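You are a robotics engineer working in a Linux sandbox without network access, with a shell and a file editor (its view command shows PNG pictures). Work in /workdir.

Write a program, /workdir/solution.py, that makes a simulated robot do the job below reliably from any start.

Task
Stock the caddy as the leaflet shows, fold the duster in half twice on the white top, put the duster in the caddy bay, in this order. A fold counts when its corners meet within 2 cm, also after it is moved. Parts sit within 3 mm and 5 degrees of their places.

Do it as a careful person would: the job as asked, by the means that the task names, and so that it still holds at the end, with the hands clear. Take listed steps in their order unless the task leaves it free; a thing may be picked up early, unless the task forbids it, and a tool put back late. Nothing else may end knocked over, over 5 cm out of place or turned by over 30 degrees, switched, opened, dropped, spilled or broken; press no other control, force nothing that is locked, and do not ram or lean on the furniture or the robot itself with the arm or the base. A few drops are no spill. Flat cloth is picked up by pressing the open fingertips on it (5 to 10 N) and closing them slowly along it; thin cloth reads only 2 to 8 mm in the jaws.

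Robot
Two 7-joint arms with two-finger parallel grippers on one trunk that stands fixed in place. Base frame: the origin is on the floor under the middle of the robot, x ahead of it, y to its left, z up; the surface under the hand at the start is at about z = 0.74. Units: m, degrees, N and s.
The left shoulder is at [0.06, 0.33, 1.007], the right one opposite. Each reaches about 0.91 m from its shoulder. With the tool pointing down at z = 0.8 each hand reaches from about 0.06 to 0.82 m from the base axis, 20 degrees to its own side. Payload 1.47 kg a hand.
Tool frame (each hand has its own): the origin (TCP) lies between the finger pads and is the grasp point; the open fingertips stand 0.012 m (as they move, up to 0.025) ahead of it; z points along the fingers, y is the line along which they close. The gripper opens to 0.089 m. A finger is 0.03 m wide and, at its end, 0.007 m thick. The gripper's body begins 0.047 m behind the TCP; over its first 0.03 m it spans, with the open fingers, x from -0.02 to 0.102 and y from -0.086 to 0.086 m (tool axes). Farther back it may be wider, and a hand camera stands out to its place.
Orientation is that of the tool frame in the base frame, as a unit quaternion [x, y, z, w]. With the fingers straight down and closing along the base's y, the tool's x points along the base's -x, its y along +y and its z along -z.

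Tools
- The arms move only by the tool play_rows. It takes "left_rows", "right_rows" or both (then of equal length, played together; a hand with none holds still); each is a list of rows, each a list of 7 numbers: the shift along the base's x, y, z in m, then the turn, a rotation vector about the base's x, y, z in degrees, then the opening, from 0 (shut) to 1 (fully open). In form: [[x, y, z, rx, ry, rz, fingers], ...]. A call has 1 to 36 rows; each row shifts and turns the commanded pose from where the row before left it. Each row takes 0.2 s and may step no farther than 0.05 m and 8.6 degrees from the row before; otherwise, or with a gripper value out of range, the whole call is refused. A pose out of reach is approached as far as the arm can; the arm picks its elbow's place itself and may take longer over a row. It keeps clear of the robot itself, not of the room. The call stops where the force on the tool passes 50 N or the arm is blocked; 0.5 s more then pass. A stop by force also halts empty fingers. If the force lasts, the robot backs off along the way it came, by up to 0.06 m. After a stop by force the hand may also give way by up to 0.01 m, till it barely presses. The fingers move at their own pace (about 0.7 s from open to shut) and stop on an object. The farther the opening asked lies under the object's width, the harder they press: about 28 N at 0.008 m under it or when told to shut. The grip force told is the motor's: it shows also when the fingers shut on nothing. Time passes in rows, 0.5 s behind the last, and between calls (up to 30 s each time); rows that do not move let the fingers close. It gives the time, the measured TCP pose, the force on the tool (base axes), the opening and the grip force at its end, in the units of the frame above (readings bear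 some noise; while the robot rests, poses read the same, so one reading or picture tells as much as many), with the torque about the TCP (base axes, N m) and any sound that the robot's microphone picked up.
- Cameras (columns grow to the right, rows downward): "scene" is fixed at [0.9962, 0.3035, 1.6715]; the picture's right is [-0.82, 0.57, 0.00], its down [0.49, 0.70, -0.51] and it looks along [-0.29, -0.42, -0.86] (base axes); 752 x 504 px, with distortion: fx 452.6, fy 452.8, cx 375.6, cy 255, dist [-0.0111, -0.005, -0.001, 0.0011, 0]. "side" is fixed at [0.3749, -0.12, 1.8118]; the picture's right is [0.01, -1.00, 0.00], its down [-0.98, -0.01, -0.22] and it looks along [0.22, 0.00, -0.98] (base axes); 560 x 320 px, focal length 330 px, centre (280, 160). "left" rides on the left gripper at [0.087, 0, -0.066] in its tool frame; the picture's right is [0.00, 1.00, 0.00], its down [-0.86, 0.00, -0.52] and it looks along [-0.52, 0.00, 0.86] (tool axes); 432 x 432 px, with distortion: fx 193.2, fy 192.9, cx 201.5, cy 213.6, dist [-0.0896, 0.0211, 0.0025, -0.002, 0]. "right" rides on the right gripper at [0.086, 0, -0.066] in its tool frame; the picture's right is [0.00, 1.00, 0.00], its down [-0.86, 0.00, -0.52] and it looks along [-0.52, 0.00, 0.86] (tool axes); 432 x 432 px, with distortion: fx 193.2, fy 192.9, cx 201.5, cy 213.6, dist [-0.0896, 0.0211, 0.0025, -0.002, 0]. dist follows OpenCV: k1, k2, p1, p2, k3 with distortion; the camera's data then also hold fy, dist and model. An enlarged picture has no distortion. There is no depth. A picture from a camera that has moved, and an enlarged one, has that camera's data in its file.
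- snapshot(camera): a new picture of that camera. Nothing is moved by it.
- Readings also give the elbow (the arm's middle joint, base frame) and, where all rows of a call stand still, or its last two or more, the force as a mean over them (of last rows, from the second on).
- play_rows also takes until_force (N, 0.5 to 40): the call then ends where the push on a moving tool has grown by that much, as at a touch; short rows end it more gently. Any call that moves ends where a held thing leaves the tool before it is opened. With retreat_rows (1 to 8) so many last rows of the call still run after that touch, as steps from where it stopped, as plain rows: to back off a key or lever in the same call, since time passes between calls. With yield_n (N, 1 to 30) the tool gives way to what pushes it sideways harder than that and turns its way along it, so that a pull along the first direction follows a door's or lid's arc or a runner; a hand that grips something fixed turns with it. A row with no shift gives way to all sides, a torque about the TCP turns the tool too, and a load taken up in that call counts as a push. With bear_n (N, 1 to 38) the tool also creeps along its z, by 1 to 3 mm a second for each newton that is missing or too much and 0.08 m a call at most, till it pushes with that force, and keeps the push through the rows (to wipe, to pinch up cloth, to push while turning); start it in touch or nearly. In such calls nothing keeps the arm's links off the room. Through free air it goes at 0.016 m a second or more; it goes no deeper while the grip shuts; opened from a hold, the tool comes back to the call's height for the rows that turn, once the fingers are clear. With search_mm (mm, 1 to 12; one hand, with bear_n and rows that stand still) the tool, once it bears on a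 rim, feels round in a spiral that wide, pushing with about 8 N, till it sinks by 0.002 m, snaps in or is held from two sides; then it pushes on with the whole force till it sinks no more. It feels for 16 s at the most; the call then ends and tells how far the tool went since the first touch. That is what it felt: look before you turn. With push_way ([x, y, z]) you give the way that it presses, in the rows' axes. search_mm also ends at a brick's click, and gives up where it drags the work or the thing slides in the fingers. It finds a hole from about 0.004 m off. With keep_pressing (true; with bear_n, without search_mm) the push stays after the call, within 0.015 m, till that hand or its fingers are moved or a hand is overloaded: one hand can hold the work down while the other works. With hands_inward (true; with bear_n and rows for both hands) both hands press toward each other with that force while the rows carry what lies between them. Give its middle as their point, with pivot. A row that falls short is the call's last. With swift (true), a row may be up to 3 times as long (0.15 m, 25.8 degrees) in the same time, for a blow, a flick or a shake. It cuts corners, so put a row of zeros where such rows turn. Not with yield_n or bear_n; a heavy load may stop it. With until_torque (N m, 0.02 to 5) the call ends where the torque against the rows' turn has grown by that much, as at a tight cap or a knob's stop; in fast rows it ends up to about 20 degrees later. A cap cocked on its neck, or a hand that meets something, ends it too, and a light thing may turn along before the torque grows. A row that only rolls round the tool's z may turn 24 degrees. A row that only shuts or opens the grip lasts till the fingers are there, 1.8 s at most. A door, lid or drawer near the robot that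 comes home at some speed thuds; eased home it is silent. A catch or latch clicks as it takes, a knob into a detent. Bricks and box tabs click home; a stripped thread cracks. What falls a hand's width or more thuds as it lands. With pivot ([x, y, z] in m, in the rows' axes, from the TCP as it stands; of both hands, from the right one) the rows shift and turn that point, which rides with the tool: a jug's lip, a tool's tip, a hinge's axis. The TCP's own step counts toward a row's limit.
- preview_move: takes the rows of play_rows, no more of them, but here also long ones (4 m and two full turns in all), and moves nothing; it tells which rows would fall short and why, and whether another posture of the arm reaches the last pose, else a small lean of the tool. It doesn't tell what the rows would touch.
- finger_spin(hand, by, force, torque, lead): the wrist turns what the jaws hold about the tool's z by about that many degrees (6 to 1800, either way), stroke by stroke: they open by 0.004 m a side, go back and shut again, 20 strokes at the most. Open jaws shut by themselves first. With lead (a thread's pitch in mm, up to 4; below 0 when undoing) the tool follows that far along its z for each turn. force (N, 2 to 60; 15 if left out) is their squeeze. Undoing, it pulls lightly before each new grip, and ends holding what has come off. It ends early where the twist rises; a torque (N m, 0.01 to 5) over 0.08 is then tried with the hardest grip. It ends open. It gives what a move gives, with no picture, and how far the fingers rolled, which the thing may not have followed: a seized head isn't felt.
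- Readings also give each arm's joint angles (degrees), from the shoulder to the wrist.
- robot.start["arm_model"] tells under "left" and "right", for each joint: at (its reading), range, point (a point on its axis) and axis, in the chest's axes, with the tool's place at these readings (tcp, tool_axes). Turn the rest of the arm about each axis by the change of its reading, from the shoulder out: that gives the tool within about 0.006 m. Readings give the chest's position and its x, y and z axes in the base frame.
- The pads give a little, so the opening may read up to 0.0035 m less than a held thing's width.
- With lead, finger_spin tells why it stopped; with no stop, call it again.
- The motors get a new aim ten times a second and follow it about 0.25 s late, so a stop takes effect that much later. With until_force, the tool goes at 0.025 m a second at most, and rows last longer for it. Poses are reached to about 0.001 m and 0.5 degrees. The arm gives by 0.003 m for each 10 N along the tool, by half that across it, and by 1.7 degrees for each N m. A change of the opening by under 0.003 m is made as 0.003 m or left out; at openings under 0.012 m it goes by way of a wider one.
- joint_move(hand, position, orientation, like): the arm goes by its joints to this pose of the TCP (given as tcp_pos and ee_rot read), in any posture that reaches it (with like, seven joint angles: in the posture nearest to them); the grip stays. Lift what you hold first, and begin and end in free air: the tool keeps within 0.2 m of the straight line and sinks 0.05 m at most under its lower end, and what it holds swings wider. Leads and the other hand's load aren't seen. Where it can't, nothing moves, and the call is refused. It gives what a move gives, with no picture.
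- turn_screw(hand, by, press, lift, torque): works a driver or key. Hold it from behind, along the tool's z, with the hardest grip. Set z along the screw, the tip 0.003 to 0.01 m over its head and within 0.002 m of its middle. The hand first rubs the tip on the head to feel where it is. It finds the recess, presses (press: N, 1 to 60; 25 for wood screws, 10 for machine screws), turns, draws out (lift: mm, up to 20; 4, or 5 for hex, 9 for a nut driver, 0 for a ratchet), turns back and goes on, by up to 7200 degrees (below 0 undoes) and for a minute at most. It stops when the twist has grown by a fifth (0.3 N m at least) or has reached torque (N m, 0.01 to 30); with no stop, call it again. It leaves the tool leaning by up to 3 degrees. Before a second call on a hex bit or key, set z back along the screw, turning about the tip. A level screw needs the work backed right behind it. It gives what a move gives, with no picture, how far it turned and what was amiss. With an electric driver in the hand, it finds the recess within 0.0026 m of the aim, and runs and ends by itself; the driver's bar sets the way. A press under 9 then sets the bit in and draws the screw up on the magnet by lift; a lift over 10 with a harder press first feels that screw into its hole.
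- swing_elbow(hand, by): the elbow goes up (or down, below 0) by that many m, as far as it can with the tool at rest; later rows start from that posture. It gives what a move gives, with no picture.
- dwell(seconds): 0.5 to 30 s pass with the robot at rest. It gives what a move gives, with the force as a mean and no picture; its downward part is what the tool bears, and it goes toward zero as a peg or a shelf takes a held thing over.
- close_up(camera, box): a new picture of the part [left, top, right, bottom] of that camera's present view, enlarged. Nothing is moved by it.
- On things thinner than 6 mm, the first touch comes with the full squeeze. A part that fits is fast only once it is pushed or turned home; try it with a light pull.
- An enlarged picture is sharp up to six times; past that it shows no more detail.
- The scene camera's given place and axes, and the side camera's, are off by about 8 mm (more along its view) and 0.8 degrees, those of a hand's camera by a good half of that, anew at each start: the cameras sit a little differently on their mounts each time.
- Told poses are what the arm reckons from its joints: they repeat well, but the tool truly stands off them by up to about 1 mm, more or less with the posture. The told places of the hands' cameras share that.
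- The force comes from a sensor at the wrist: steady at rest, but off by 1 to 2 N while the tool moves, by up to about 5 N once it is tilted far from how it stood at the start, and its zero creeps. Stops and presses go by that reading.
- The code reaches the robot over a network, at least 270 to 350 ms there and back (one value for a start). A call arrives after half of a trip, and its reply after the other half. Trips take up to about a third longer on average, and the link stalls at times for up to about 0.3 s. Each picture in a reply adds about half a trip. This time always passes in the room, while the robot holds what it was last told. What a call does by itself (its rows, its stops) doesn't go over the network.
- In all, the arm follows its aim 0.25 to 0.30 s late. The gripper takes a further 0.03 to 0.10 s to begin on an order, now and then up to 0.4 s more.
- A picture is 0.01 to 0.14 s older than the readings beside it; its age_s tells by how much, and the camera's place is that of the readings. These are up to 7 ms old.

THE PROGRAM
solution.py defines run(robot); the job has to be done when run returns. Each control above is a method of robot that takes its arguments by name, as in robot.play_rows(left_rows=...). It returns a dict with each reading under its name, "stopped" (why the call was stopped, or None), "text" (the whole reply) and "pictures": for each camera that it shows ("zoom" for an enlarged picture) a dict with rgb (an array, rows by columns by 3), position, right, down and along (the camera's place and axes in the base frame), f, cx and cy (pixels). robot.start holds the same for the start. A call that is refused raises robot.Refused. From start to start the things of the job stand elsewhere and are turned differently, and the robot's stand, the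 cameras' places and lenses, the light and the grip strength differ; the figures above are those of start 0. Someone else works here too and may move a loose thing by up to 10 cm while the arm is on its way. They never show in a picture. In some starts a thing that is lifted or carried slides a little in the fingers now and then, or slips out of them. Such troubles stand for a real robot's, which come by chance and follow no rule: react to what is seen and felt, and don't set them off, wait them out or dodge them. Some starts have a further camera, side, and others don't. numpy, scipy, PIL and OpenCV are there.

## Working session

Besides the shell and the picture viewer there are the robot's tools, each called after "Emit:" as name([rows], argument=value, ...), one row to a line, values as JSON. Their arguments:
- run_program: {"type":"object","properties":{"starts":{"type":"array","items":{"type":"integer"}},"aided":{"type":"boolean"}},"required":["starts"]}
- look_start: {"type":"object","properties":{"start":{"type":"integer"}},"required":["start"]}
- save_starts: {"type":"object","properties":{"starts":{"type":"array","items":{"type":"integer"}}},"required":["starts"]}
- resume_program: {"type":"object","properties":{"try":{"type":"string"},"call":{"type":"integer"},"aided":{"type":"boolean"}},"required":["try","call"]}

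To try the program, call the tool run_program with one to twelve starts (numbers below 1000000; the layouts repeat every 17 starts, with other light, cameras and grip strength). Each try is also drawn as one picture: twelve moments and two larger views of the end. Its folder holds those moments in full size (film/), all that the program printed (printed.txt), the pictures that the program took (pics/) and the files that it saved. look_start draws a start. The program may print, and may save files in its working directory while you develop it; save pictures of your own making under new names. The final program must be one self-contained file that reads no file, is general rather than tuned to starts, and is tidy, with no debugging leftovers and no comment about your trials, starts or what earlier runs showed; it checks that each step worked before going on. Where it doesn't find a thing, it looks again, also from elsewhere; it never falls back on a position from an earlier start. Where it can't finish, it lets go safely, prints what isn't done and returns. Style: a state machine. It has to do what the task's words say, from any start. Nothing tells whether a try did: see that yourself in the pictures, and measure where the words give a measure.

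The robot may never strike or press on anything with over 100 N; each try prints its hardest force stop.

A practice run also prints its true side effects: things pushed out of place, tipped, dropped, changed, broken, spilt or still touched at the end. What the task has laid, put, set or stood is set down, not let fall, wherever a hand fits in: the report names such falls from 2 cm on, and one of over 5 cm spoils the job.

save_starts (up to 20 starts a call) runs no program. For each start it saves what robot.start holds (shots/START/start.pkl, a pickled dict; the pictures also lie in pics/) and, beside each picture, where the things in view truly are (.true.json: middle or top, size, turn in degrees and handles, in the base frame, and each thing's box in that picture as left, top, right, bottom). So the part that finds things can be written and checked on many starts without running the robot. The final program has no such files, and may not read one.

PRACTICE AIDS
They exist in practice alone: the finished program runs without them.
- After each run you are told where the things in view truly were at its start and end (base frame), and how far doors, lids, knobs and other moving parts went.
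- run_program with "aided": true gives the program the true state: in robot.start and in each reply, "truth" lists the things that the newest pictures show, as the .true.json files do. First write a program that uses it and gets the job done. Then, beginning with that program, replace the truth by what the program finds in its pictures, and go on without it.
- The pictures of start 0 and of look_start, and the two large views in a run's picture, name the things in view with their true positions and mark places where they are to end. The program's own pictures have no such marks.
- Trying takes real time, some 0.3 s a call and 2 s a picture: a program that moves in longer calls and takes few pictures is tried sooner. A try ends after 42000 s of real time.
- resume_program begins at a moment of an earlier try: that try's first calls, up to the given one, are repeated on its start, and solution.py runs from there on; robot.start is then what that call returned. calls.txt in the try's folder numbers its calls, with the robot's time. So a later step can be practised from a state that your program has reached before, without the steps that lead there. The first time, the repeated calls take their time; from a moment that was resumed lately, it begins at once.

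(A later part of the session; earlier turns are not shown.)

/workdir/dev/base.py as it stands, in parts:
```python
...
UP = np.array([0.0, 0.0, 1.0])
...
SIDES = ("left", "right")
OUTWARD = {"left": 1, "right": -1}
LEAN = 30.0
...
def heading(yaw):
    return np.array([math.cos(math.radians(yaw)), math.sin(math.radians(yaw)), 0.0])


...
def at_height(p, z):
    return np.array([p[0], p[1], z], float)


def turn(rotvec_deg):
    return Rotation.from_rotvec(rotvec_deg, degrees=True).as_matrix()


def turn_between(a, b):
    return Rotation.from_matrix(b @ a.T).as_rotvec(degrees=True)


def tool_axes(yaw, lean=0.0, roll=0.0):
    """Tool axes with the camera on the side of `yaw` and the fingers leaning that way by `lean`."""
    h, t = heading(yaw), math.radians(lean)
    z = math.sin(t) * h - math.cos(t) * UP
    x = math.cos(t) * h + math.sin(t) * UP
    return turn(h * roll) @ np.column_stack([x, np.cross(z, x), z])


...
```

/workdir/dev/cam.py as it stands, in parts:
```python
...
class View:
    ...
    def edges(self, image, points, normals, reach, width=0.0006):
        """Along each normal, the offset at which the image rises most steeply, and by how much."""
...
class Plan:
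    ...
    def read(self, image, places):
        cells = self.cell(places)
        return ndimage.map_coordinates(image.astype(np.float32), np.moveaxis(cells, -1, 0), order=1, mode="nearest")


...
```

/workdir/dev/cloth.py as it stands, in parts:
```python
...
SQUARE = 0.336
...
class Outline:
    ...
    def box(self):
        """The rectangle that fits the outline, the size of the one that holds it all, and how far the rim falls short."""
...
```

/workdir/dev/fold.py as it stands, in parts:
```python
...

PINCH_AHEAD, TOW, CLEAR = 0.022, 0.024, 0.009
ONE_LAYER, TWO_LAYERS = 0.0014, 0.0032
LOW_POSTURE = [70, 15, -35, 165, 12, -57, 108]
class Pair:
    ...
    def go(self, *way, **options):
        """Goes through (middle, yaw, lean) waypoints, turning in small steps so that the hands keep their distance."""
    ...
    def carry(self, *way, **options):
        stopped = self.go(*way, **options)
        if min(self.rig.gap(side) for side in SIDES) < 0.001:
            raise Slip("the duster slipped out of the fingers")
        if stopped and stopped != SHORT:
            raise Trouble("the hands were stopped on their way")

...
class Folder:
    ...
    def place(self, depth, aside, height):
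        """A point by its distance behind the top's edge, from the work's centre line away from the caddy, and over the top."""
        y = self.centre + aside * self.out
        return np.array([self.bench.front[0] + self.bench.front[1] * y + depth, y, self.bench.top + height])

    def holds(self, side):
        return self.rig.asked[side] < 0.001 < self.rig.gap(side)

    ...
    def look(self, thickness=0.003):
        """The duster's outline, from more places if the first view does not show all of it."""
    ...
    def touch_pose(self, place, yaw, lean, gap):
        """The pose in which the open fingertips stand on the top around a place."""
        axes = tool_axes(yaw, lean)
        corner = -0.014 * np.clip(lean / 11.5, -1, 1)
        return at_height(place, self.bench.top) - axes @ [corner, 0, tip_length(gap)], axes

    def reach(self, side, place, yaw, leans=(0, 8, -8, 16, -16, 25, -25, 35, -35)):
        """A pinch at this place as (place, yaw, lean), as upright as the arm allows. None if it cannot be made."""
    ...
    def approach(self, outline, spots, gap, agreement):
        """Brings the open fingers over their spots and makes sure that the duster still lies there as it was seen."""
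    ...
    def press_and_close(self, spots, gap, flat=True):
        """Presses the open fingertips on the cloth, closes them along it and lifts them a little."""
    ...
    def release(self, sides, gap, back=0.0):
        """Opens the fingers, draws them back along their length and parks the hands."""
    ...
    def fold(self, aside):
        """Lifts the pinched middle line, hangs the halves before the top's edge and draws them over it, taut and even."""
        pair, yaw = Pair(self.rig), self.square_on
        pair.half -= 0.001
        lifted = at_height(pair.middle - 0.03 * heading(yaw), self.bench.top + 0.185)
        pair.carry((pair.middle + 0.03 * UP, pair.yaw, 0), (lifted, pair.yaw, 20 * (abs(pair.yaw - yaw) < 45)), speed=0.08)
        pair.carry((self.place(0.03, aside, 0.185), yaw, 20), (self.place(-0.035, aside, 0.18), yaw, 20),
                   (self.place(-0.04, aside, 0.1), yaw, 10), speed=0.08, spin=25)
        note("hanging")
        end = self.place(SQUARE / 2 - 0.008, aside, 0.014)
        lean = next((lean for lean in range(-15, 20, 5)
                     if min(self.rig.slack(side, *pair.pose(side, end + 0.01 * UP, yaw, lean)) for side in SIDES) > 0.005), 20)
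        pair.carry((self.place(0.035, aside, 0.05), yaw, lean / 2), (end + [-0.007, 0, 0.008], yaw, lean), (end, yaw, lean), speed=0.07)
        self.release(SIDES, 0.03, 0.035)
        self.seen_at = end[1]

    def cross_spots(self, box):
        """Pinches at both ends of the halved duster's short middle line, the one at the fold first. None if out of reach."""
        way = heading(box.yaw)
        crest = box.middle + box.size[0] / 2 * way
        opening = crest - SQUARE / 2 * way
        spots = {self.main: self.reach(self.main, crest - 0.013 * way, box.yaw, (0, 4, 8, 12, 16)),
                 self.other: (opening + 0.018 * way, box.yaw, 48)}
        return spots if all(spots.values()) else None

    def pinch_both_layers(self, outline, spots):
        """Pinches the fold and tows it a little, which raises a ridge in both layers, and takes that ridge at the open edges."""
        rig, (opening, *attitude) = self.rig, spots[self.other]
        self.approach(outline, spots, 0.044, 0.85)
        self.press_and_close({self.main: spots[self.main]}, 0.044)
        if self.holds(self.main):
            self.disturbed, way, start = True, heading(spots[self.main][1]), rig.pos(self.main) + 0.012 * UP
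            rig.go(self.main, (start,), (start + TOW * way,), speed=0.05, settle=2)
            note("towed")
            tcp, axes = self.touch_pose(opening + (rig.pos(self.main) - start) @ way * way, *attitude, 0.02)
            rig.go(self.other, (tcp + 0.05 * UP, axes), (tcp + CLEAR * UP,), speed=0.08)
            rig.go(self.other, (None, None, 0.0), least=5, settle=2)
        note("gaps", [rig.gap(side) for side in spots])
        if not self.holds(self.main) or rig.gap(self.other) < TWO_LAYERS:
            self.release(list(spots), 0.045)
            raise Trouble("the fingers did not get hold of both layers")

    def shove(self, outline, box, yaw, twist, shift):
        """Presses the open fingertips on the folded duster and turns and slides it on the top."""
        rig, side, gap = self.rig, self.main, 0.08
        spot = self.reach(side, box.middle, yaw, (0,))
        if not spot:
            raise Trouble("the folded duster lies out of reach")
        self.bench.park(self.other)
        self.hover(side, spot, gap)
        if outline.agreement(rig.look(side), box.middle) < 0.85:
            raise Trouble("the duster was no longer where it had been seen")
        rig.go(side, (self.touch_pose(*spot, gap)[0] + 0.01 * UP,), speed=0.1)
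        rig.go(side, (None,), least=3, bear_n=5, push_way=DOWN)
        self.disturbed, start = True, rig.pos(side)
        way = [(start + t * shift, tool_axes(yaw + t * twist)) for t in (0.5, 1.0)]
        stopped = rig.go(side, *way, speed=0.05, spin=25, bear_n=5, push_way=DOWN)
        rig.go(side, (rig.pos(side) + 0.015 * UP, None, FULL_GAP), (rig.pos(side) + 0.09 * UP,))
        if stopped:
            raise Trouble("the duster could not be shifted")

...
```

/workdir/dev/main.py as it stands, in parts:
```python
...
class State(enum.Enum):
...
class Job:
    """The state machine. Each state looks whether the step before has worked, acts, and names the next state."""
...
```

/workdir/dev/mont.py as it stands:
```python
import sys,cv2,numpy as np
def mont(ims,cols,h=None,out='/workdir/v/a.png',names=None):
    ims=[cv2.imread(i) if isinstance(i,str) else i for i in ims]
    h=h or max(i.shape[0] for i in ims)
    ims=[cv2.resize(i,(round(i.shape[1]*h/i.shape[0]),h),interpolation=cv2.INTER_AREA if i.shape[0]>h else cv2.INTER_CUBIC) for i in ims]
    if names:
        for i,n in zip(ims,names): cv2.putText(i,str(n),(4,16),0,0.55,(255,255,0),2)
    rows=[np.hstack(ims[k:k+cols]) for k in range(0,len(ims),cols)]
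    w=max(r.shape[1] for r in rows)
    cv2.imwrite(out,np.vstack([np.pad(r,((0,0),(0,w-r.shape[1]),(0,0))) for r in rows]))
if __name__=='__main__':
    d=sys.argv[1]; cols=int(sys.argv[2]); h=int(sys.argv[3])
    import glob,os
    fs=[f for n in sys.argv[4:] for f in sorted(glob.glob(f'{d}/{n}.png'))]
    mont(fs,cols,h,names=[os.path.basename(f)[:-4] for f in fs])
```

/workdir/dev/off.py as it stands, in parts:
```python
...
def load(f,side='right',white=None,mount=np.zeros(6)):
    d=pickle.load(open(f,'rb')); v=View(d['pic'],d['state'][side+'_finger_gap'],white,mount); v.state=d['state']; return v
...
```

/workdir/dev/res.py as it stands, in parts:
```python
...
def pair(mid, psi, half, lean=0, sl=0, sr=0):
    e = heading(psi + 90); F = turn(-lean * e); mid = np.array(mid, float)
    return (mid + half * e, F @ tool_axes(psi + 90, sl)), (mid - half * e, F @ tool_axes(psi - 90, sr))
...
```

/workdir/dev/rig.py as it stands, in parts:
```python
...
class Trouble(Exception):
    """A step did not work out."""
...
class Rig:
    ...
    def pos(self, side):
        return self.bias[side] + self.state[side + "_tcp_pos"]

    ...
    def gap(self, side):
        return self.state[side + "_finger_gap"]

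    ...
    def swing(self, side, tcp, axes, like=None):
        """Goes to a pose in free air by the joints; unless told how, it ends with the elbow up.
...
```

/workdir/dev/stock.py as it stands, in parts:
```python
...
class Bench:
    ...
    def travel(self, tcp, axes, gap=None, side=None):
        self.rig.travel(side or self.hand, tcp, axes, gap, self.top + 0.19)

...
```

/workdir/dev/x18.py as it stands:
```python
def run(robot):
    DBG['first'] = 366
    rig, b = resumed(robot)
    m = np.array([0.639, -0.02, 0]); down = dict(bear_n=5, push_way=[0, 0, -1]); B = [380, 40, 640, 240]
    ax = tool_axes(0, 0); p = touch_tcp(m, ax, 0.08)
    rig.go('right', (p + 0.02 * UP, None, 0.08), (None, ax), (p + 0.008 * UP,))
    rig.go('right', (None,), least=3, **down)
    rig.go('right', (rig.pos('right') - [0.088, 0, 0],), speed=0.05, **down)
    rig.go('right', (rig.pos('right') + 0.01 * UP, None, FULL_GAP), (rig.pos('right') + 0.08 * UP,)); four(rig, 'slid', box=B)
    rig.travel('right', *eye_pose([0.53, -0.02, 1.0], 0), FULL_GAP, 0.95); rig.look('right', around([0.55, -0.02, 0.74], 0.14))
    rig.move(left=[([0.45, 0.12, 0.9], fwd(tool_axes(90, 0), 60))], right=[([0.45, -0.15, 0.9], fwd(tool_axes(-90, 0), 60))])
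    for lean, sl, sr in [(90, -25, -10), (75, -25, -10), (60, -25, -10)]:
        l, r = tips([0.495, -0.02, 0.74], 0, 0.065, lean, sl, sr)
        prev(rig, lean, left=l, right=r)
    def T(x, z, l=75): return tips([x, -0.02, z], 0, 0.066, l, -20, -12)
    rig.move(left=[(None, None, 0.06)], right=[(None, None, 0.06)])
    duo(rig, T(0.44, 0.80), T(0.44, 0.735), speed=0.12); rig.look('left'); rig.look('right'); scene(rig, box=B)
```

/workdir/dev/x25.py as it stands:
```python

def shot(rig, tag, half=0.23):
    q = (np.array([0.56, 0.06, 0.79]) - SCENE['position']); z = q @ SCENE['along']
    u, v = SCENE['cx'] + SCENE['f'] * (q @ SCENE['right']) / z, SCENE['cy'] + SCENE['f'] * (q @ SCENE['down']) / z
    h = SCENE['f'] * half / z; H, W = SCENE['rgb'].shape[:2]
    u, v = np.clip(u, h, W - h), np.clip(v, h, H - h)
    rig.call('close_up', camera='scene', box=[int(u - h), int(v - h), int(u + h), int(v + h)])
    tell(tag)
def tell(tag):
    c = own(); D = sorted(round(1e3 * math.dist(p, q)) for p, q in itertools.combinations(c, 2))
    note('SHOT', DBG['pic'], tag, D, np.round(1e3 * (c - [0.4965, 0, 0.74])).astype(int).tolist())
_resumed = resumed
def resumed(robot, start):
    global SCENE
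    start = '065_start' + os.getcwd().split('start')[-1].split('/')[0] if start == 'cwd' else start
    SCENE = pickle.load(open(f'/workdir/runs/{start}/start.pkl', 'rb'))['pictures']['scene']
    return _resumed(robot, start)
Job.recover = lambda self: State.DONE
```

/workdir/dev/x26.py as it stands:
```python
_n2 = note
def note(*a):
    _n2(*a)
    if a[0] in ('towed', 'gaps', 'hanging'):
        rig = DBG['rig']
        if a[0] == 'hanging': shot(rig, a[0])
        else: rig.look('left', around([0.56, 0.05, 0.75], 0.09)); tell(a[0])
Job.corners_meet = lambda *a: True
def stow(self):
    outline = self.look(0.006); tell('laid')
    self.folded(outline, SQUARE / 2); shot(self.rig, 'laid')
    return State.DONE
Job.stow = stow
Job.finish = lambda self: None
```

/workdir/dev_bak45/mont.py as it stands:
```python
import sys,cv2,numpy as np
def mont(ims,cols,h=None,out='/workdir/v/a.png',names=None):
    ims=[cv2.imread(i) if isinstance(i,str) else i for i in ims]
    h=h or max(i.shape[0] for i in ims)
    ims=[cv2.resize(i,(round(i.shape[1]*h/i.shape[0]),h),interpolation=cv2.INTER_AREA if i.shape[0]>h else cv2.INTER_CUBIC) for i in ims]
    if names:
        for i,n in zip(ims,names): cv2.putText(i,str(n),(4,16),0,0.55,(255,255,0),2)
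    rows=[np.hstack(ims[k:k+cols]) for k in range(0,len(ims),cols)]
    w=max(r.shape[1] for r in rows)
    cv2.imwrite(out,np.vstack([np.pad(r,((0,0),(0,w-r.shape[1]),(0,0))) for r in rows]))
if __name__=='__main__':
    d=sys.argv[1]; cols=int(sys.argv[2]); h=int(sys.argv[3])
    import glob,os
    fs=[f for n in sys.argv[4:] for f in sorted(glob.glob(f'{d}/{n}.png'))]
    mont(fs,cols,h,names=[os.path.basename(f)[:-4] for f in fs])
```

View /workdir/v/a.png

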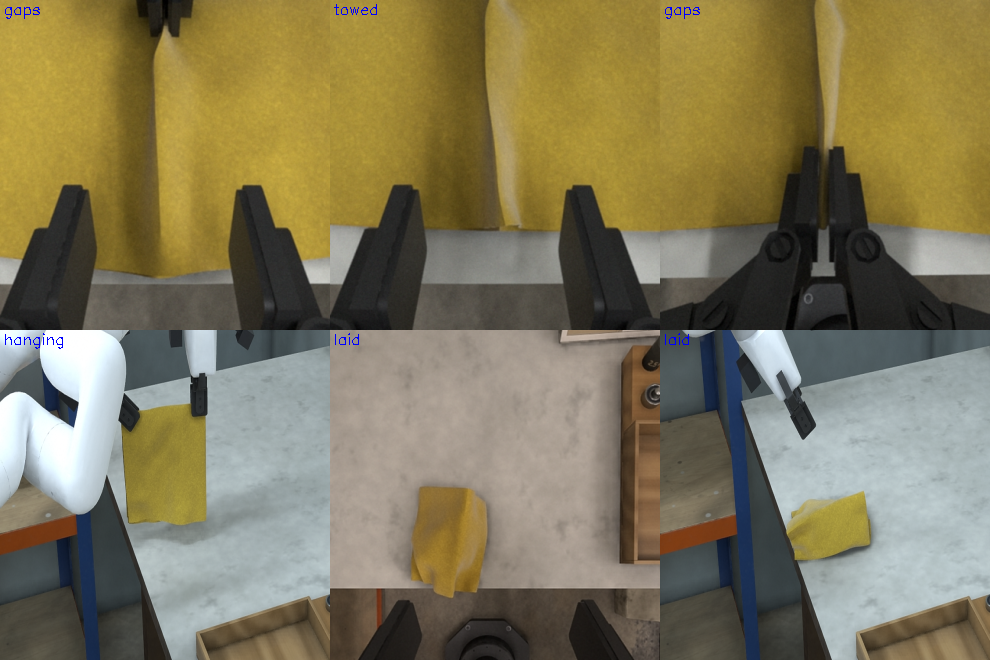

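```bash
cd /workdir/dev; cat arm.py | head -70; cat off.py | head -30
```

```text
import pickle,numpy as np,re,glob,sys
from scipy.spatial.transform import Rotation as Ro
s=pickle.load(open('../runs/045_start30/start.pkl','rb'))
def fk(side,J):
    m=s['arm_model'][side]; P=[np.array(p,float) for p in m['point']]+[np.array(m['tcp'],float)]; A=[np.array(a,float) for a in m['axis']]
    for i in range(7):
        R=Ro.from_rotvec(A[i]*(J[i]-m['at'][i]),degrees=True).as_matrix(); c=P[i].copy()
        for k in range(i+1,8): P[k]=c+R@(P[k]-c)
        for k in range(i+1,7): A[k]=R@A[k]
    return np.array(P)+[0,0,1.007]
if __name__=='__main__':
    np.set_printoptions(precision=3,suppress=True,linewidth=200)
    for J in ([126,-36,-94,102,-37,77,-140],[74,-37,-56,120,-24,63,-77],[62,-38,-46,128,-21,58,-55],[98,-45,-89,107,-35,39,23],[104,-66,-81,109,-69,72,38],[113,-65,-63,88,-48,79,64],[121,-75,-98,104,-85,72,46]):
        P=fk('left',J); print(J,P[2],P[3],P[4],P[6])
    def ray(cam,u,v,z):
        p=s['pictures'][cam]; d=np.array(p['along'])+(u-p['cx'])/p['f']*np.array(p['right'])+(v-p['cy'])/p['f']*np.array(p['down']); return p['position']+d*(z-p['position'][2])/d[2]
    H=s['pictures']['side']['rgb'].shape[0]/380
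    for u,v in ((917,800),(895,860),(763,712)):
        print([ray('side',(u-760)*H,(v-480)*H,z) for z in (0,0.8)])
    for run in sorted(glob.glob('../runs/045_*')):
        best={}
        st=''
        for l in open(run+'/log.txt'):
            if 'STATE' in l: st=l.split()[2]
            for h,J in re.findall(r'\|([lr])\[[^|]*?J(\[[^]]*\])',l):
                side='left' if h=='l' else 'right'; P=fk(side,eval(J)); y=np.abs(P[2:7,1]); i=y.argmax()
                if y[i]>best.get((h,),(0,))[0]: best[(h,)]=(round(y[i],3),P[2+i].round(2).tolist(),l.split()[0],st[:6])
        print(run[-2:],*best.values())
import sys,pickle,glob,os,json
for _f in ['base','cam','caddy','parts','cloth']:
    if os.path.exists(f'/workdir/dev/{_f}.py'): exec(open(f'/workdir/dev/{_f}.py').read())
sys.path.insert(0,'/workdir/dev')
from mont import mont
np.set_printoptions(precision=4, suppress=True, linewidth=200)
def load(f,side='right',white=None,mount=np.zeros(6)):
    d=pickle.load(open(f,'rb')); v=View(d['pic'],d['state'][side+'_finger_gap'],white,mount); v.state=d['state']; return v
def grid(im,x0,y0,res,step,sx=1,sy=1):
    im=im.copy()
    for k in range(-200,200):
        u=int(round((k*step-x0)*sx/res)); v=int(round((k*step-y0)*sy/res))
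        if 0<=u<im.shape[1]:
            im[:,u]=im[:,u]*0.6+np.array([0,255,255])*0.4; cv2.putText(im,'%g'%round(k*step*1000),(u+2,10),0,0.35,(255,0,0),1)
        if 0<=v<im.shape[0]:
            im[v]=im[v]*0.6+np.array([0,255,255])*0.4; cv2.putText(im,'%g'%round(k*step*1000),(2,v-2),0,0.35,(255,0,0),1)
    return im
def gray(a,lo,hi): return cv2.cvtColor(np.clip((a-lo)/(hi-lo)*255,0,255).astype(np.uint8),cv2.COLOR_GRAY2BGR)
def pic(run,n):
    d=(glob.glob(f'/workdir/runs/{run}')+glob.glob(f'/workdir/runs/{run}*'))[0]
    p=pickle.load(open(f'{d}/c/{n:03d}.pkl','rb')); p['rgb']=cv2.imread(f'{d}/c/{n:03d}.png')[:,:,::-1]
    m=pickle.load(open(f'{d}/c/m{n:03d}.pkl','rb')) if os.path.exists(f'{d}/c/m{n:03d}.pkl') else dict(gap=0.089,white=None,mount=np.zeros(6))
    v=View(p,m['gap'],m['white'],m['mount']); v.meta=m; return v
def note(*a): pass
```

```bash
cd /workdir/dev; cat > ik.py <<'EOF'
import pickle,numpy as np,math
from scipy import optimize
exec(open('base.py').read())
s=pickle.load(open('../runs/045_start30/start.pkl','rb'))
def fk(side,J):
    m=s['arm_model'][side]; P=np.array(m['point']+[m['tcp']],float); A=np.array(m['axis'],float); T=np.array(m['tool_axes']).T
    for i in range(7):
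        R=turn(A[i]*(J[i]-m['at'][i])); c=P[i].copy()
        P[i+1:]=c+(P[i+1:]-c)@R.T; A[i+1:]=A[i+1:]@R.T; T=R@T
    return P+[0,0,1.007],T
def ik(side,tcp,axes,J0,w=0.0004):
    lo,hi=np.array(s['arm_model'][side]['range']).T
    def r(J):
        P,T=fk(side,J); return np.r_[(P[7]-tcp)*100,turn_between(T,axes)*0.3,(J-J0)*w*10]
    x=optimize.least_squares(r,np.clip(J0,lo+.1,hi-.1),bounds=(lo,hi)).x
    P,T=fk(side,x); return x,np.linalg.norm(P[7]-tcp),P
if __name__=='__main__':
    np.set_printoptions(precision=2,suppress=True,linewidth=200)
    def pose(mid,yaw,lean,tl,side,half=0.072):
        ax=turn([0,0,yaw])@turn([0,-lean,0])@tool_axes(-90,tl if side=='left' else 0)
        return np.array(mid)+OUTWARD[side]*half*heading(yaw+90)-0.022*ax[:,2],ax
    way=[((.612,.05,.762),90,0),((.57,.03,.925),90,0),((.55,0,.925),45,10),((.526,-.03,.925),0,20),((.46,-.03,.92),0,20),((.456,-.03,.84),0,10),((.53,-.03,.79),0,0),((.657,-.03,.754),0,-10)]
    for tl in (48,35):
      for J in ([52,39,-1,127,63,-40,-17],[-40,-10,70,135,-20,10,60],[110,45,-70,130,-60,20,100],[10,10,10,130,-100,30,140]):
        print(tl,J); J=np.array(J,float)
        for w in way:
            J,e,P=ik('left',*pose(*w,tl,'left'),J); print('   ',J.round().astype(int),round(e*1e3),'elbow',P[3])
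EOF
python3 ik.py
```

```text
48 [52, 39, -1, 127, 63, -40, -17]
    [ 53  39   0 128  64 -41 -16] 0 elbow [0.2  0.15 1.2 ]
    [ 49  17  11 120 104 -45 -61] 0 elbow [0.14 0.22 1.27]
    [110 -14 -68 151  40 -21 -57] 0 elbow [0.12 0.36 1.3 ]
    [116 -39 -90 138  14  10 -98] 0 elbow [0.19 0.47 1.23]
    [104 -40 -78 151  14   4 -96] 0 elbow [0.15 0.49 1.24]
    [120 -44 -97 148  15   5 -98] 0 elbow [0.21 0.49 1.21]
    [ 137  -51 -116  126   11   19  -94] 0 elbow [0.27 0.46 1.17]
    [ 157  -67 -130   83    5   46  -85] 0 elbow [0.34 0.4  1.09]
48 [-40, -10, 70, 135, -20, 10, 60]
    [ -11   35   50  130 -120   50  132] 0 elbow [0.26 0.33 1.23]
    [ -6  -4  47 136 -76  28 107] 0 elbow [0.08 0.29 1.3 ]
    [-40  -6  59 150 -48 -22  25] 0 elbow [0.09 0.29 1.3 ]
    [ -16   26   26  110 -119  -41   40] 0 elbow [0.23 0.36 1.25]
    [ -21   16   29  129 -106  -40   26] 0 elbow [0.18 0.35 1.28]
    [ -17   30   25  124 -110  -38   28] 0 elbow [0.25 0.36 1.24]
    [  -1   51   10   91 -123  -50   53] 0 elbow [0.32 0.33 1.15]
    [ 13  87 -33  27 -94 -76  81] 20 elbow [0.35 0.29 0.98]
48 [110, 45, -70, 130, -60, 20, 100]
    [102  62 -71 136 -41 -23 106] 0 elbow [0.06 0.06 1.13]
    [137  27 -99 142 -38   8  82] 0 elbow [0.   0.2  1.27]
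    [ 117   14 -101  147  -61  -28   41] 0 elbow [0.08 0.25 1.29]
    [116 -62 -94 134 -53  19 -49] 0 elbow [0.22 0.54 1.14]
    [107 -57 -90 147 -56  12 -43] 0 elbow [0.18 0.55 1.17]
    [ 116  -62 -104  143  -56   12  -44] 0 elbow [0.22 0.54 1.13]
    [ 126  -75 -108  123  -47   27  -53] 0 elbow [0.27 0.53 1.07]
    [ 146  -87 -107   81  -35   52  -64] 0 elbow [0.33 0.45 1.01]
48 [10, 10, 10, 130, -100, 30, 140]
    [  21   25   16  128 -116   35  141] 0 elbow [0.21 0.26 1.25]
    [ 24  -3  17 136 -78  30 107] 0 elbow [0.09 0.3  1.3 ]
    [ -2  -4  24 152 -36 -20  13] 0 elbow [0.09 0.31 1.3 ]
    [   3   24    3  112 -109  -48   34] 0 elbow [0.23 0.32 1.25]
    [   2   14    5  130 -101  -46   23] 0 elbow [0.18 0.32 1.28]
    [   2   28    4  126 -101  -46   23] 0 elbow [0.24 0.32 1.24]
    [   9   50   -4   93 -112  -57   47] 0 elbow [0.32 0.29 1.16]
    [ 13  88 -34  27 -93 -76  81] 20 elbow [0.35 0.29 0.98]
35 [52, 39, -1, 127, 63, -40, -17]
    [ 39  36  13 115  95 -32 -57] 0 elbow [0.22 0.19 1.21]
    [ 29  21  28 105 126 -48 -92] 0 elbow [0.18 0.24 1.27]
    [ -18   12   62  116  142  -26 -158] 0 elbow [0.15 0.31 1.29]
    [ -40   65  102  123   90  -50 -175] 9 elbow [0.29 0.46 1.14]
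    [ -40   75  110  130   90  -62 -175] 3 elbow [0.31 0.47 1.1 ]
    [ -39   79  100  129   90  -57 -175] 5 elbow [0.31 0.47 1.07]
    [ -33   77   89  115   90  -49 -175] 15 elbow [0.33 0.44 1.07]
    [ -23   76   76   93   90  -37 -175] 31 elbow [0.34 0.4  1.06]
35 [-40, -10, 70, 135, -20, 10, 60]
    [-10  32  45 125 -99  36 113] 0 elbow [0.25 0.33 1.23]
    [ -3  -3  43 133 -45  28  77] 0 elbow [0.09 0.3  1.3 ]
    [ 27  -7   5 146  -4   5 -12] 0 elbow [0.07 0.32 1.3 ]
    [  24    0    3  132   59   27 -118] 0 elbow [0.11 0.31 1.3 ]
    [  27  -10    5  144   63   23 -118] 0 elbow [0.06 0.33 1.3 ]
    [  26    3    4  140   69   27 -124] 0 elbow [0.12 0.3  1.3 ]
    [  22   23    0  120   59   39 -116] 0 elbow [0.21 0.27 1.26]
    [  17   53   -5   76   47   61 -100] 0 elbow [0.31 0.26 1.14]
35 [110, 45, -70, 130, -60, 20, 100]
    [ 77  33 -49 130 -54  -4  94] 0 elbow [0.14 0.15 1.23]
    [ 82  -2 -42 132 -50  31  80] 0 elbow [0.1  0.31 1.3 ]
    [ 98 -16 -70 141 -56  13  27] 0 elbow [0.12 0.39 1.29]
    [118 -52 -90 132 -58  26 -34] 0 elbow [0.21 0.51 1.19]
    [108 -49 -83 144 -62  22 -27] 0 elbow [0.18 0.52 1.2 ]
    [119 -54 -99 141 -63  22 -28] 0 elbow [0.22 0.51 1.17]
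    [ 132  -68 -106  120  -54   35  -40] 0 elbow [0.28 0.5  1.1 ]
    [ 153  -82 -108   76  -42   59  -55] 0 elbow [0.34 0.42 1.03]
35 [10, 10, 10, 130, -100, 30, 140]
    [ 16  25  17 125 -93  23 115] 0 elbow [0.22 0.27 1.25]
    [ 21  -2  18 133 -47  29  78] 0 elbow [0.09 0.3  1.3 ]
    [ 45  -7 -15 146 -15   5  -3] 0 elbow [0.08 0.33 1.3 ]
    [  43    0  -16  132   59   27 -118] 0 elbow [0.11 0.31 1.3 ]
    [  45  -10  -12  144   59   20 -116] 0 elbow [0.07 0.34 1.3 ]
    [  43    3  -13  140   70   28 -125] 0 elbow [0.12 0.29 1.3 ]
    [  35   24  -15  119   64   43 -119] 0 elbow [0.2  0.24 1.25]
    [  24   54  -16   75   56   65 -103] 0 elbow [0.31 0.23 1.14]
```

```bash
cd /workdir/dev; cat > ik2.py <<'EOF'
from ik import *
np.set_printoptions(precision=2,suppress=True,linewidth=200)
def pose(mid,yaw,lean,tl,side,half=0.072):
    ax=turn([0,0,yaw])@turn([0,-lean,0])@tool_axes(90,tl)
    return np.array(mid)+OUTWARD[side]*half*heading(yaw+90)-0.022*ax[:,2],ax
way=[((.612,.05,.762),-90,0),((.59,.05,.925),-90,0),((.58,.03,.925),-68,0),((.57,.02,.925),-45,0),((.56,.0,.925),-22,0),((.55,-.01,.925),0,0),((.46,-.02,.92),0,5),((.456,-.02,.84),0,5),((.53,-.02,.79),0,0),((.657,-.02,.754),0,-5)]
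for side,tl,J in (('right',38,[10,30,-30,115,0,30,-20]),('right',38,[30,30,-20,115,60,30,-100]),('right',30,[30,30,-20,115,60,30,-100]),('left',-6,[30,50,0,60,0,70,30])):
    print(side,tl,J); J=np.array(J,float)
    for w in way:
        J,e,P=ik(side,*pose(*w,tl,side),J); print('   ',J.round().astype(int),round(e*1e3),'elbow',P[3])
EOF
python3 ik2.py; python3 -c "
from ik import *
for side in SIDES: print(side, np.round(s['arm_model'][side]['axis'],2).tolist(), s['arm_model'][side]['at'])"
```

```text
right 38 [10, 30, -30, 115, 0, 30, -20]
    [ 95  50 -49 120  27   4  37] 0 elbow [ 0.08 -0.08  1.17]
    [119  38 -78 122  20  24  36] 0 elbow [ 0.01 -0.14  1.23]
    [125  14 -86 137   9   6  13] 0 elbow [ 0.06 -0.24  1.29]
    [113 -12 -82 141  -8   4 -11] 0 elbow [ 0.13 -0.36  1.3 ]
    [114 -35 -90 134 -16  21 -38] 0 elbow [ 0.18 -0.46  1.25]
    [121 -49 -95 118 -18  43 -61] 0 elbow [ 0.22 -0.49  1.2 ]
    [100 -49 -80 141 -25  33 -56] 0 elbow [ 0.15 -0.53  1.21]
    [109 -48 -96 145 -30  21 -59] 0 elbow [ 0.18 -0.52  1.2 ]
    [ 126  -57 -111  126  -30   28  -62] 0 elbow [ 0.25 -0.51  1.15]
    [ 146  -72 -118   88  -27   47  -68] 0 elbow [ 0.32 -0.45  1.07]
right 38 [30, 30, -20, 115, 60, 30, -100]
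    [ 53  48   5  90 114 -38 -71] 0 elbow [ 0.21 -0.12  1.16]
    [ 47  34  15  84 128 -53 -93] 0 elbow [ 0.19 -0.17  1.22]
    [  31   16   20  107  134  -31 -118] 0 elbow [ 0.16 -0.25  1.28]
    [ -26   23   69  110  146  -26 -164] 0 elbow [ 0.2  -0.34  1.27]
    [ -36   76  106  105  105  -64 -175] 0 elbow [ 0.32 -0.46  1.09]
    [ -33   91  116  109   90  -77 -175] 25 elbow [ 0.33 -0.45  1.03]
    [ -34  101  123  125   90  -87 -175] 13 elbow [ 0.33 -0.46  0.98]
    [ -47   87  103  133   90  -62 -175] 11 elbow [ 0.29 -0.51  1.03]
    [ -44   73   87  123   90  -41 -175] 17 elbow [ 0.3  -0.49  1.09]
    [ -30   64   66  104   90  -20 -175] 26 elbow [ 0.32 -0.42  1.11]
right 30 [30, 30, -20, 115, 60, 30, -100]
    [ 42  52  17  80 123 -44 -89] 0 elbow [ 0.24 -0.14  1.15]
    [  37   39   26   73  133  -61 -104] 0 elbow [ 0.22 -0.18  1.2 ]
    [  18   24   35   95  140  -43 -130] 0 elbow [ 0.2  -0.25  1.26]
    [ -13   27   59   99  150  -39 -169] 0 elbow [ 0.22 -0.32  1.26]
    [ -28   77  107   97  103  -75 -175] 0 elbow [ 0.33 -0.42  1.09]
    [ -28   88  115  104   90  -83 -175] 26 elbow [ 0.34 -0.42  1.04]
    [ -29   98  123  120   90  -94 -175] 12 elbow [ 0.34 -0.43  0.99]
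    [ -40   89  105  128   90  -73 -175] 10 elbow [ 0.32 -0.48  1.03]
    [ -38   76   90  118   90  -54 -175] 17 elbow [ 0.32 -0.46  1.08]
    [ -26   66   69  100   90  -31 -175] 28 elbow [ 0.33 -0.41  1.11]
left -6 [30, 50, 0, 60, 0, 70, 30]
    [23 64  1 47  2 74 23] 0 elbow [0.32 0.22 1.09]
    [24 54  1 38  2 93 24] 0 elbow [0.31 0.22 1.14]
    [25 44 -2 57  6 84 44] 0 elbow [0.28 0.23 1.18]
    [27 33 -6 75  9 75 64] 0 elbow [0.24 0.24 1.22]
    [32 24 -9 89 11 67 87] 0 elbow [0.21 0.25 1.25]
    [ 37  16 -11 101  10  61 111] 0 elbow [0.17 0.26 1.27]
    [ 41  -1  -7 124   3  49 122] 0 elbow [0.1 0.3 1.3]
    [ 41   6  -6 131   5  36 120] 0 elbow [0.13 0.28 1.29]
    [ 33  24  -4 113  11  40 111] 0 elbow [0.2  0.24 1.25]
    [ 24  52  -3  71  12  60 107] 0 elbow [0.3  0.22 1.15]
left [[0.0, 0.0, -1.0], [0.81, -0.59, 0.0], [-0.34, -0.47, -0.81], [0.41, 0.7, -0.58], [-0.75, 0.62, 0.22], [0.64, 0.77, 0.0], [-0.0, 0.0, 1.0]] [125.89, -35.76, -94.27, 102.35, -36.74, 77.42, -140.17]
right [[0.0, 0.0, 1.0], [-0.98, 0.22, 0.0], [-0.13, -0.58, 0.8], [-0.57, 0.71, 0.42], [0.75, 0.65, -0.07], [-0.66, 0.75, -0.0], [0.0, 0.0, -1.0]] [77.15, -36.54, -44.25, 122.62, -24.66, 85.66, -139.02]
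```

```bash
cd /workdir/dev; python3 - <<'EOF'
s=open('ik2.py').read()
a=s.index('for side,tl,J in'); b=s.index('\n',a)
s=s[:a]+"for side,tl,J in (('right',38,[16,35,17,100,-93,30,115]),('right',30,[16,35,17,100,-93,30,115])):"+s[b:]
open('ik2.py','w').write(s)
EOF
python3 ik2.py
```

```text
right 38 [16, 35, 17, 100, -93, 30, 115]
    [ 23  34  23 113 -88  35 115] 0 elbow [ 0.24 -0.23  1.22]
    [ 18  12  31 118 -59  39  90] 0 elbow [ 0.15 -0.27  1.28]
    [ 10   1  25 134 -47  11  57] 0 elbow [ 0.11 -0.3   1.3 ]
    [  40   12  -21  112 -136  -28  122] 0 elbow [ 0.16 -0.27  1.28]
    [  22   23  -15  102 -126  -49   86] 0 elbow [ 0.21 -0.28  1.26]
    [  15   39  -13   77 -130  -70   75] 0 elbow [ 0.28 -0.28  1.2 ]
    [  15   18  -11  112 -128  -55   60] 0 elbow [ 0.2  -0.3   1.27]
    [  11   25   -7  119 -119  -48   45] 0 elbow [ 0.23 -0.31  1.25]
    [  12   46  -10   92 -122  -56   54] 0 elbow [ 0.3  -0.29  1.17]
    [ 13  86 -44  27 -95 -79  79] 14 elbow [ 0.36 -0.3   0.99]
right 30 [16, 35, 17, 100, -93, 30, 115]
    [ 17  36  28 110 -75  35 101] 0 elbow [ 0.25 -0.25  1.22]
    [ 10  14  39 113 -47  43  78] 0 elbow [ 0.17 -0.28  1.28]
    [  0   3  37 130 -26  21  37] 0 elbow [ 0.11 -0.3   1.3 ]
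    [  0  -1  33 134  21  19 -30] 0 elbow [ 0.1 -0.3  1.3]
    [ -6   2  29 127  36  35 -72] 0 elbow [ 0.12 -0.31  1.3 ]
    [-10  11  28 114  31  51 -92] 0 elbow [ 0.17 -0.32  1.29]
    [  -7   -9   27  136   45   46 -102] 0 elbow [ 0.06 -0.31  1.3 ]
    [  -6    1   28  141   52   33 -112] 0 elbow [ 0.11 -0.31  1.3 ]
    [  -3   22   21  124   40   34 -106] 0 elbow [ 0.21 -0.32  1.26]
    [  2  47  13  86  28  49 -96] 0 elbow [ 0.31 -0.31  1.17]
```

```bash
cd /workdir/dev; cat > x27.py <<'EOF'
def fold_twice(self):
    f, rig = self.folder, self.rig
    up = 0.06 * UP
    for far_lean in (0, -8):
        tcp, axes = f.touch_pose(np.array([0.677, 0.05, 0]), 0, far_lean, 0.02)
        if far_lean: tcp = tcp - [0.014 * 8 / 11.5, 0, 0] * np.array([-1, 0, 0])
        f.bench.travel(tcp + up + 0.012 * UP, axes, 0.0, 'left')
        tcp, axes = f.touch_pose(np.array([0.54, 0.05, 0]), 0, 48, 0.02)
        rig.swing('right', tcp + up + 0.05 * UP - [0.03, 0, 0], axes, [17, 36, 28, 110, -75, 35, 101])
        rig.go('right', (tcp + up + 0.009 * UP - [0.03, 0, 0], axes, 0.044))
        for lean in (40, 35, 30, 25):
            tcp, axes = f.touch_pose(np.array([0.54, 0.05, 0]), 0, lean, 0.02)
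            note('try', far_lean, lean, rig.go('right', (tcp + up + 0.009 * UP - [0.03, 0, 0], axes)), rig.go('right', (tcp + up + 0.009 * UP, axes), speed=0.03))
        tcp, axes = f.touch_pose(np.array([0.50, 0.05, 0]), 0, 48, 0.02)
        rig.go('right', (tcp + up + 0.009 * UP, axes))
    return State.DONE
Job.fold_twice = fold_twice
Job.finish = lambda self: None
EOF
./gx 065_start44 278 FOLD_TWICE "x25.py x27.py"
```

```text
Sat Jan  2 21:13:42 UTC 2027
```

Emit:
resume_program(try="065_start44", call=278, aided=true)

```text
start 44: the program ran to its end; ended at 629 s after 24 calls; force stops 0; side effects: none; picture: runs/072_start44/film.png
truly, at the start (base frame, m): spare capacitor middle [0.572, -0.195, 0.766], turned -98.0 degrees; spare capacitor middle [0.757, -0.123, 0.766], turned -105.0 degrees; spare capacitor middle [0.549, -0.072, 0.766], turned -66.0 degrees; spare capacitor middle [0.635, 0.04, 0.766], turned -106.0 degrees; spare capacitor middle [0.709, -0.127, 0.766], turned -91.0 degrees; spare bearing middle [0.56, -0.139, 0.745], turned -72.0 degrees; spare bearing middle [0.645, -0.141, 0.745], turned -124.0 degrees; spare bearing middle [0.724, -0.056, 0.745], turned -74.0 degrees; rubber bobbin middle [0.646, -0.024, 0.753], turned -84.0 degrees; rubber bobbin middle [0.807, -0.126, 0.753], turned -99.0 degrees; duster middle [0.671, 0.211, 0.761], its own corners [[0.72, 0.25, 0.741], [0.786, 0.159, 0.742], [0.646, 0.246, 0.792], [0.588, 0.315, 0.744]], 22% lying open; white top top [0.845, -0.065, 0.74], turned -90.0 degrees; caddy bay top [0.649, -0.375, 0.746], turned -90.0 degrees
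truly, at the end (base frame, m): spare capacitor middle [0.857, -0.422, 0.772], turned -107.0 degrees; spare capacitor middle [0.857, -0.471, 0.772], turned -112.0 degrees; spare capacitor middle [0.857, -0.279, 0.772], turned -78.0 degrees; spare capacitor middle [0.857, -0.327, 0.772], turned -124.0 degrees; spare capacitor middle [0.857, -0.375, 0.772], turned -98.0 degrees; spare bearing middle [0.799, -0.279, 0.773], turned -82.0 degrees; spare bearing middle [0.799, -0.327, 0.773], turned -133.0 degrees; spare bearing middle [0.799, -0.375, 0.773], turned -87.0 degrees; rubber bobbin middle [0.799, -0.422, 0.781], turned -98.0 degrees; rubber bobbin middle [0.799, -0.471, 0.781], turned -104.0 degrees; duster middle [0.58, 0.049, 0.742], its own corners [[0.503, -0.12, 0.743], [0.502, -0.119, 0.741], [0.504, 0.22, 0.741], [0.504, 0.216, 0.748]], 51% lying open; white top top [0.845, -0.065, 0.74], turned -90.0 degrees; caddy bay top [0.65, -0.375, 0.746], turned -90.0 degrees; wooden caddy middle [0.711, -0.375, 0.769], turned -90.0 degrees
```

```bash
cd /workdir/dev; cat > lj <<'EOF'
#!/bin/bash
# log with joints
cat $(ls -d /workdir/runs/$1 /workdir/runs/$1* 2>/dev/null | head -1)/log.txt | grep -v "^[0-9]* pic" | sed -E 's/ +/ /g; s/F\[[^]]*\]//g; s/play_ //; s/(\.[0-9]{3})[0-9]+/\1/g; s/\b0\././g; s/, /,/g; s/hand out of reach,approached as far as the arm can: row [0-9]+ //' | grep -E "${2:-.}" | cut -c1-${3:-200}
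EOF
chmod +x lj; ./lj 072
```

```text
 # STATE FOLD_TWICE 586.5
279 t590.2/1052 |l[.677 .050 .838]  g0.0/22 J[29,50,-7,64,6,66,21] 
280 joint t593.6/1055 |r[.501 .050 .877]  g29.7/0 J[18,20,33,121,-89,43,118] 
281 t594.8/1056 |r[.501 .048 .836]  g43.5/0 J[20,25,31,121,-96,44,125] 
282 t596.1/1057 |r[.503 .050 .837]  g43.5/0 J[17,25,32,118,-84,39,112] 
283 t598.1/1058 |r[.535 .049 .837]  g43.5/0 J[16,29,31,114,-84,39,109] 
 # try 0 40 None None
284 t599.4/1059 |r[.507 .050 .837]  g43.5/0 J[14,26,34,117,-76,38,104] 
285 t601.4/1061 |r[.537 .049 .837]  g43.5/0 J[14,29,32,112,-75,38,100] 
 # try 0 35 None None
286 t602.5/1062 |r[.509 .049 .837]  g43.5/0 J[12,27,35,115,-68,38,96] 
287 t604.6/1063 |r[.540 .050 .837]  g43.5/0 J[12,31,34,110,-67,38,92] 
 # try 0 30 None None
288 t605.6/1064 |r[.511 .05 .837]  g43.5/0 J[8,29,39,113,-61,40,87] 
289 t607.7/1065 |r[.542 .049 .838 ]  g43.5/0 J[8,33,38,107,-60,41,84] 
 # try 0 25 None None
290 t609.3/1066 |r[.490 .049 .836]  g43.5/0 J[22,24,30,122,-94,44,125] 
291 t611.3/1067 |l[.680 .048 .836]  g0.0/22 J[25,64,-5,39,8,85,21] 
292 joint t613.3/1069 |r[.501 .050 .876]  g43.5/0 J[21,19,30,121,-88,42,119] 
293 t614.5/1070 |r[.500 .050 .836]  g43.5/0 J[22,24,29,121,-95,43,125] 
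294 t615.7/1070 |r[.504 .049 .836]  g43.5/0 J[19,25,30,118,-83,38,112] 
295 t617.6/1072 |r[.535 .050 .838 ]  g43.5/0 J[18,28,29,114,-83,38,109] 
 # try -8 40 None None
296 t618.9/1073 |r[.506 .049 .837]  g43.5/0 J[16,26,31,117,-75,37,104] 
297 t621.0/1074 |r[.537 .050 .837]  g43.5/0 J[16,29,30,112,-74,37,100] 
 # try -8 35 None None
298 t622.1/1075 |r[.509 .049 .836]  g43.5/0 J[14,26,33,115,-66,37,95] 
299 t624.0/1076 |r[.539 .051 .838]  g43.5/0 J[14,30,32,110,-66,37,91] 
 # try -8 30 None None
300 t625.2/1077 |r[.511 .050 .837]  g43.5/0 J[12,28,35,112,-58,39,86] 
301 t627.4/1079 |r[.541 .050 .837]  g43.5/0 J[10,32,36,108,-59,39,84] 
 # try -8 25 None None
302 t628.9/1080 |r[.492 .049 .836]  g43.5/0 J[24,23,27,122,-94,43,125] 
```

```bash
cd /workdir/dev; python3 - <<'EOF'
s=open('fold.py').read()
a=s.index('    def cross_spots'); b=s.index('    def shove')
s=s[:a]+'''    def cross_spots(self, box):
        """Grips at both ends of the halved duster's short middle line. None if out of reach."""
        way = heading(box.yaw)
        crest = box.middle + box.size[0] / 2 * way
        spots = {self.other: self.reach(self.other, crest - 0.013 * way, box.yaw, (0,)),
                 self.main: (crest - (SQUARE / 2 - 0.014) * way, box.yaw, LEAN)}
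        return spots if all(spots.values()) else None

    def pinch_both_layers(self, outline, spots):
        """Pinches the fold and tows it a little, which raises a ridge in both layers, and takes that ridge at the open edges."""
        rig, far, near = self.rig, self.other, self.main
        self.approach(outline, spots, 0.044, 0.85)
        self.press_and_close({far: spots[far]}, 0.044)
        if self.holds(far):
            self.disturbed, start, tow = True, rig.pos(far) + 0.012 * UP, TOW * heading(spots[far][1])
            rig.go(far, (start,), (start + tow,), speed=0.05, settle=2)
            note("towed")
            tcp = self.touch_pose(*spots[near], 0.02)[0] + tow
            if not rig.go(near, (tcp + 0.05 * UP,), (tcp + 0.009 * UP,), speed=0.08):
                rig.go(near, (None, None, 0.0), least=5, settle=2)
        note("gaps", [rig.gap(side) for side in spots])
        if not (self.holds(far) and self.holds(near) and rig.gap(near) > TWO_LAYERS):
            self.release(SIDES, 0.045)
            raise Trouble("the fingers did not get hold of both layers")

'''+s[b:]
s=s.replace("PINCH_AHEAD, TOW, CLEAR = 0.022, 0.024, 0.009\n","PINCH_AHEAD, TOW = 0.022, 0.028\n")
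old=s[s.index("        lifted = at_height(pair.middle - 0.03 * heading(yaw)"):s.index('        note("hanging")')]
s=s.replace(old,'''        lifted = at_height(pair.middle - 0.03 * heading(yaw), self.bench.top + 0.185)
        lean = 20 * (abs(pair.yaw - yaw) < 45)
        pair.carry((pair.middle + 0.03 * UP, pair.yaw, 0), (lifted, pair.yaw, lean), speed=0.08)
        pair.carry((self.place(0.06, aside, 0.185), yaw, lean), (self.place(-0.035, aside, 0.18), yaw, 20),
                   (self.place(-0.04, aside, 0.1), yaw, 10), speed=0.08, spin=25)
''')
open('fold.py','w').write(s)
s=open('x26.py').read().replace("rig.look('left'","rig.look('right'")
open('x26.py','w').write(s)
EOF
./gx 065_start44 278 FOLD_TWICE "x25.py x26.py"
```

```text
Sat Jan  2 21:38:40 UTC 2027
```

Emit:
resume_program(try="065_start44", call=278, aided=true)

```text
start 44: the program ran to its end; ended at 656 s after 29 calls; force stops 0; side effects: none; picture: runs/073_start44/film.png
truly, at the start (base frame, m): spare capacitor middle [0.572, -0.195, 0.766], turned -98.0 degrees; spare capacitor middle [0.757, -0.123, 0.766], turned -105.0 degrees; spare capacitor middle [0.549, -0.072, 0.766], turned -66.0 degrees; spare capacitor middle [0.635, 0.04, 0.766], turned -106.0 degrees; spare capacitor middle [0.709, -0.127, 0.766], turned -91.0 degrees; spare bearing middle [0.56, -0.139, 0.745], turned -72.0 degrees; spare bearing middle [0.645, -0.141, 0.745], turned -124.0 degrees; spare bearing middle [0.724, -0.056, 0.745], turned -74.0 degrees; rubber bobbin middle [0.646, -0.024, 0.753], turned -84.0 degrees; rubber bobbin middle [0.807, -0.126, 0.753], turned -99.0 degrees; duster middle [0.671, 0.211, 0.761], its own corners [[0.72, 0.25, 0.741], [0.786, 0.159,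 0.742], [0.646, 0.246, 0.792], [0.588, 0.315, 0.744]], 22% lying open; white top top [0.845, -0.065, 0.74], turned -90.0 degrees; caddy bay top [0.649, -0.375, 0.746], turned -90.0 degrees
truly, at the end (base frame, m): spare capacitor middle [0.857, -0.422, 0.772], turned -107.0 degrees; spare capacitor middle [0.857, -0.471, 0.772], turned -112.0 degrees; spare capacitor middle [0.857, -0.279, 0.772], turned -78.0 degrees; spare capacitor middle [0.857, -0.327, 0.772], turned -124.0 degrees; spare capacitor middle [0.857, -0.375, 0.772], turned -98.0 degrees; spare bearing middle [0.799, -0.279, 0.773], turned -82.0 degrees; spare bearing middle [0.799, -0.327, 0.773], turned -133.0 degrees; spare bearing middle [0.799, -0.375, 0.773], turned -87.0 degrees; rubber bobbin middle [0.799, -0.422, 0.781], turned -98.0 degrees; rubber bobbin middle [0.799, -0.471, 0.781], turned -104.0 degrees; duster middle [0.598, -0.044, 0.743], its own corners [[0.533, -0.13, 0.742], [0.522, -0.127, 0.741], [0.522, -0.13, 0.744], [0.525, -0.13, 0.75]], 26% lying open; white top top [0.845, -0.065, 0.74], turned -90.0 degrees; caddy bay top [0.65, -0.375, 0.746], turned -90.0 degrees
```

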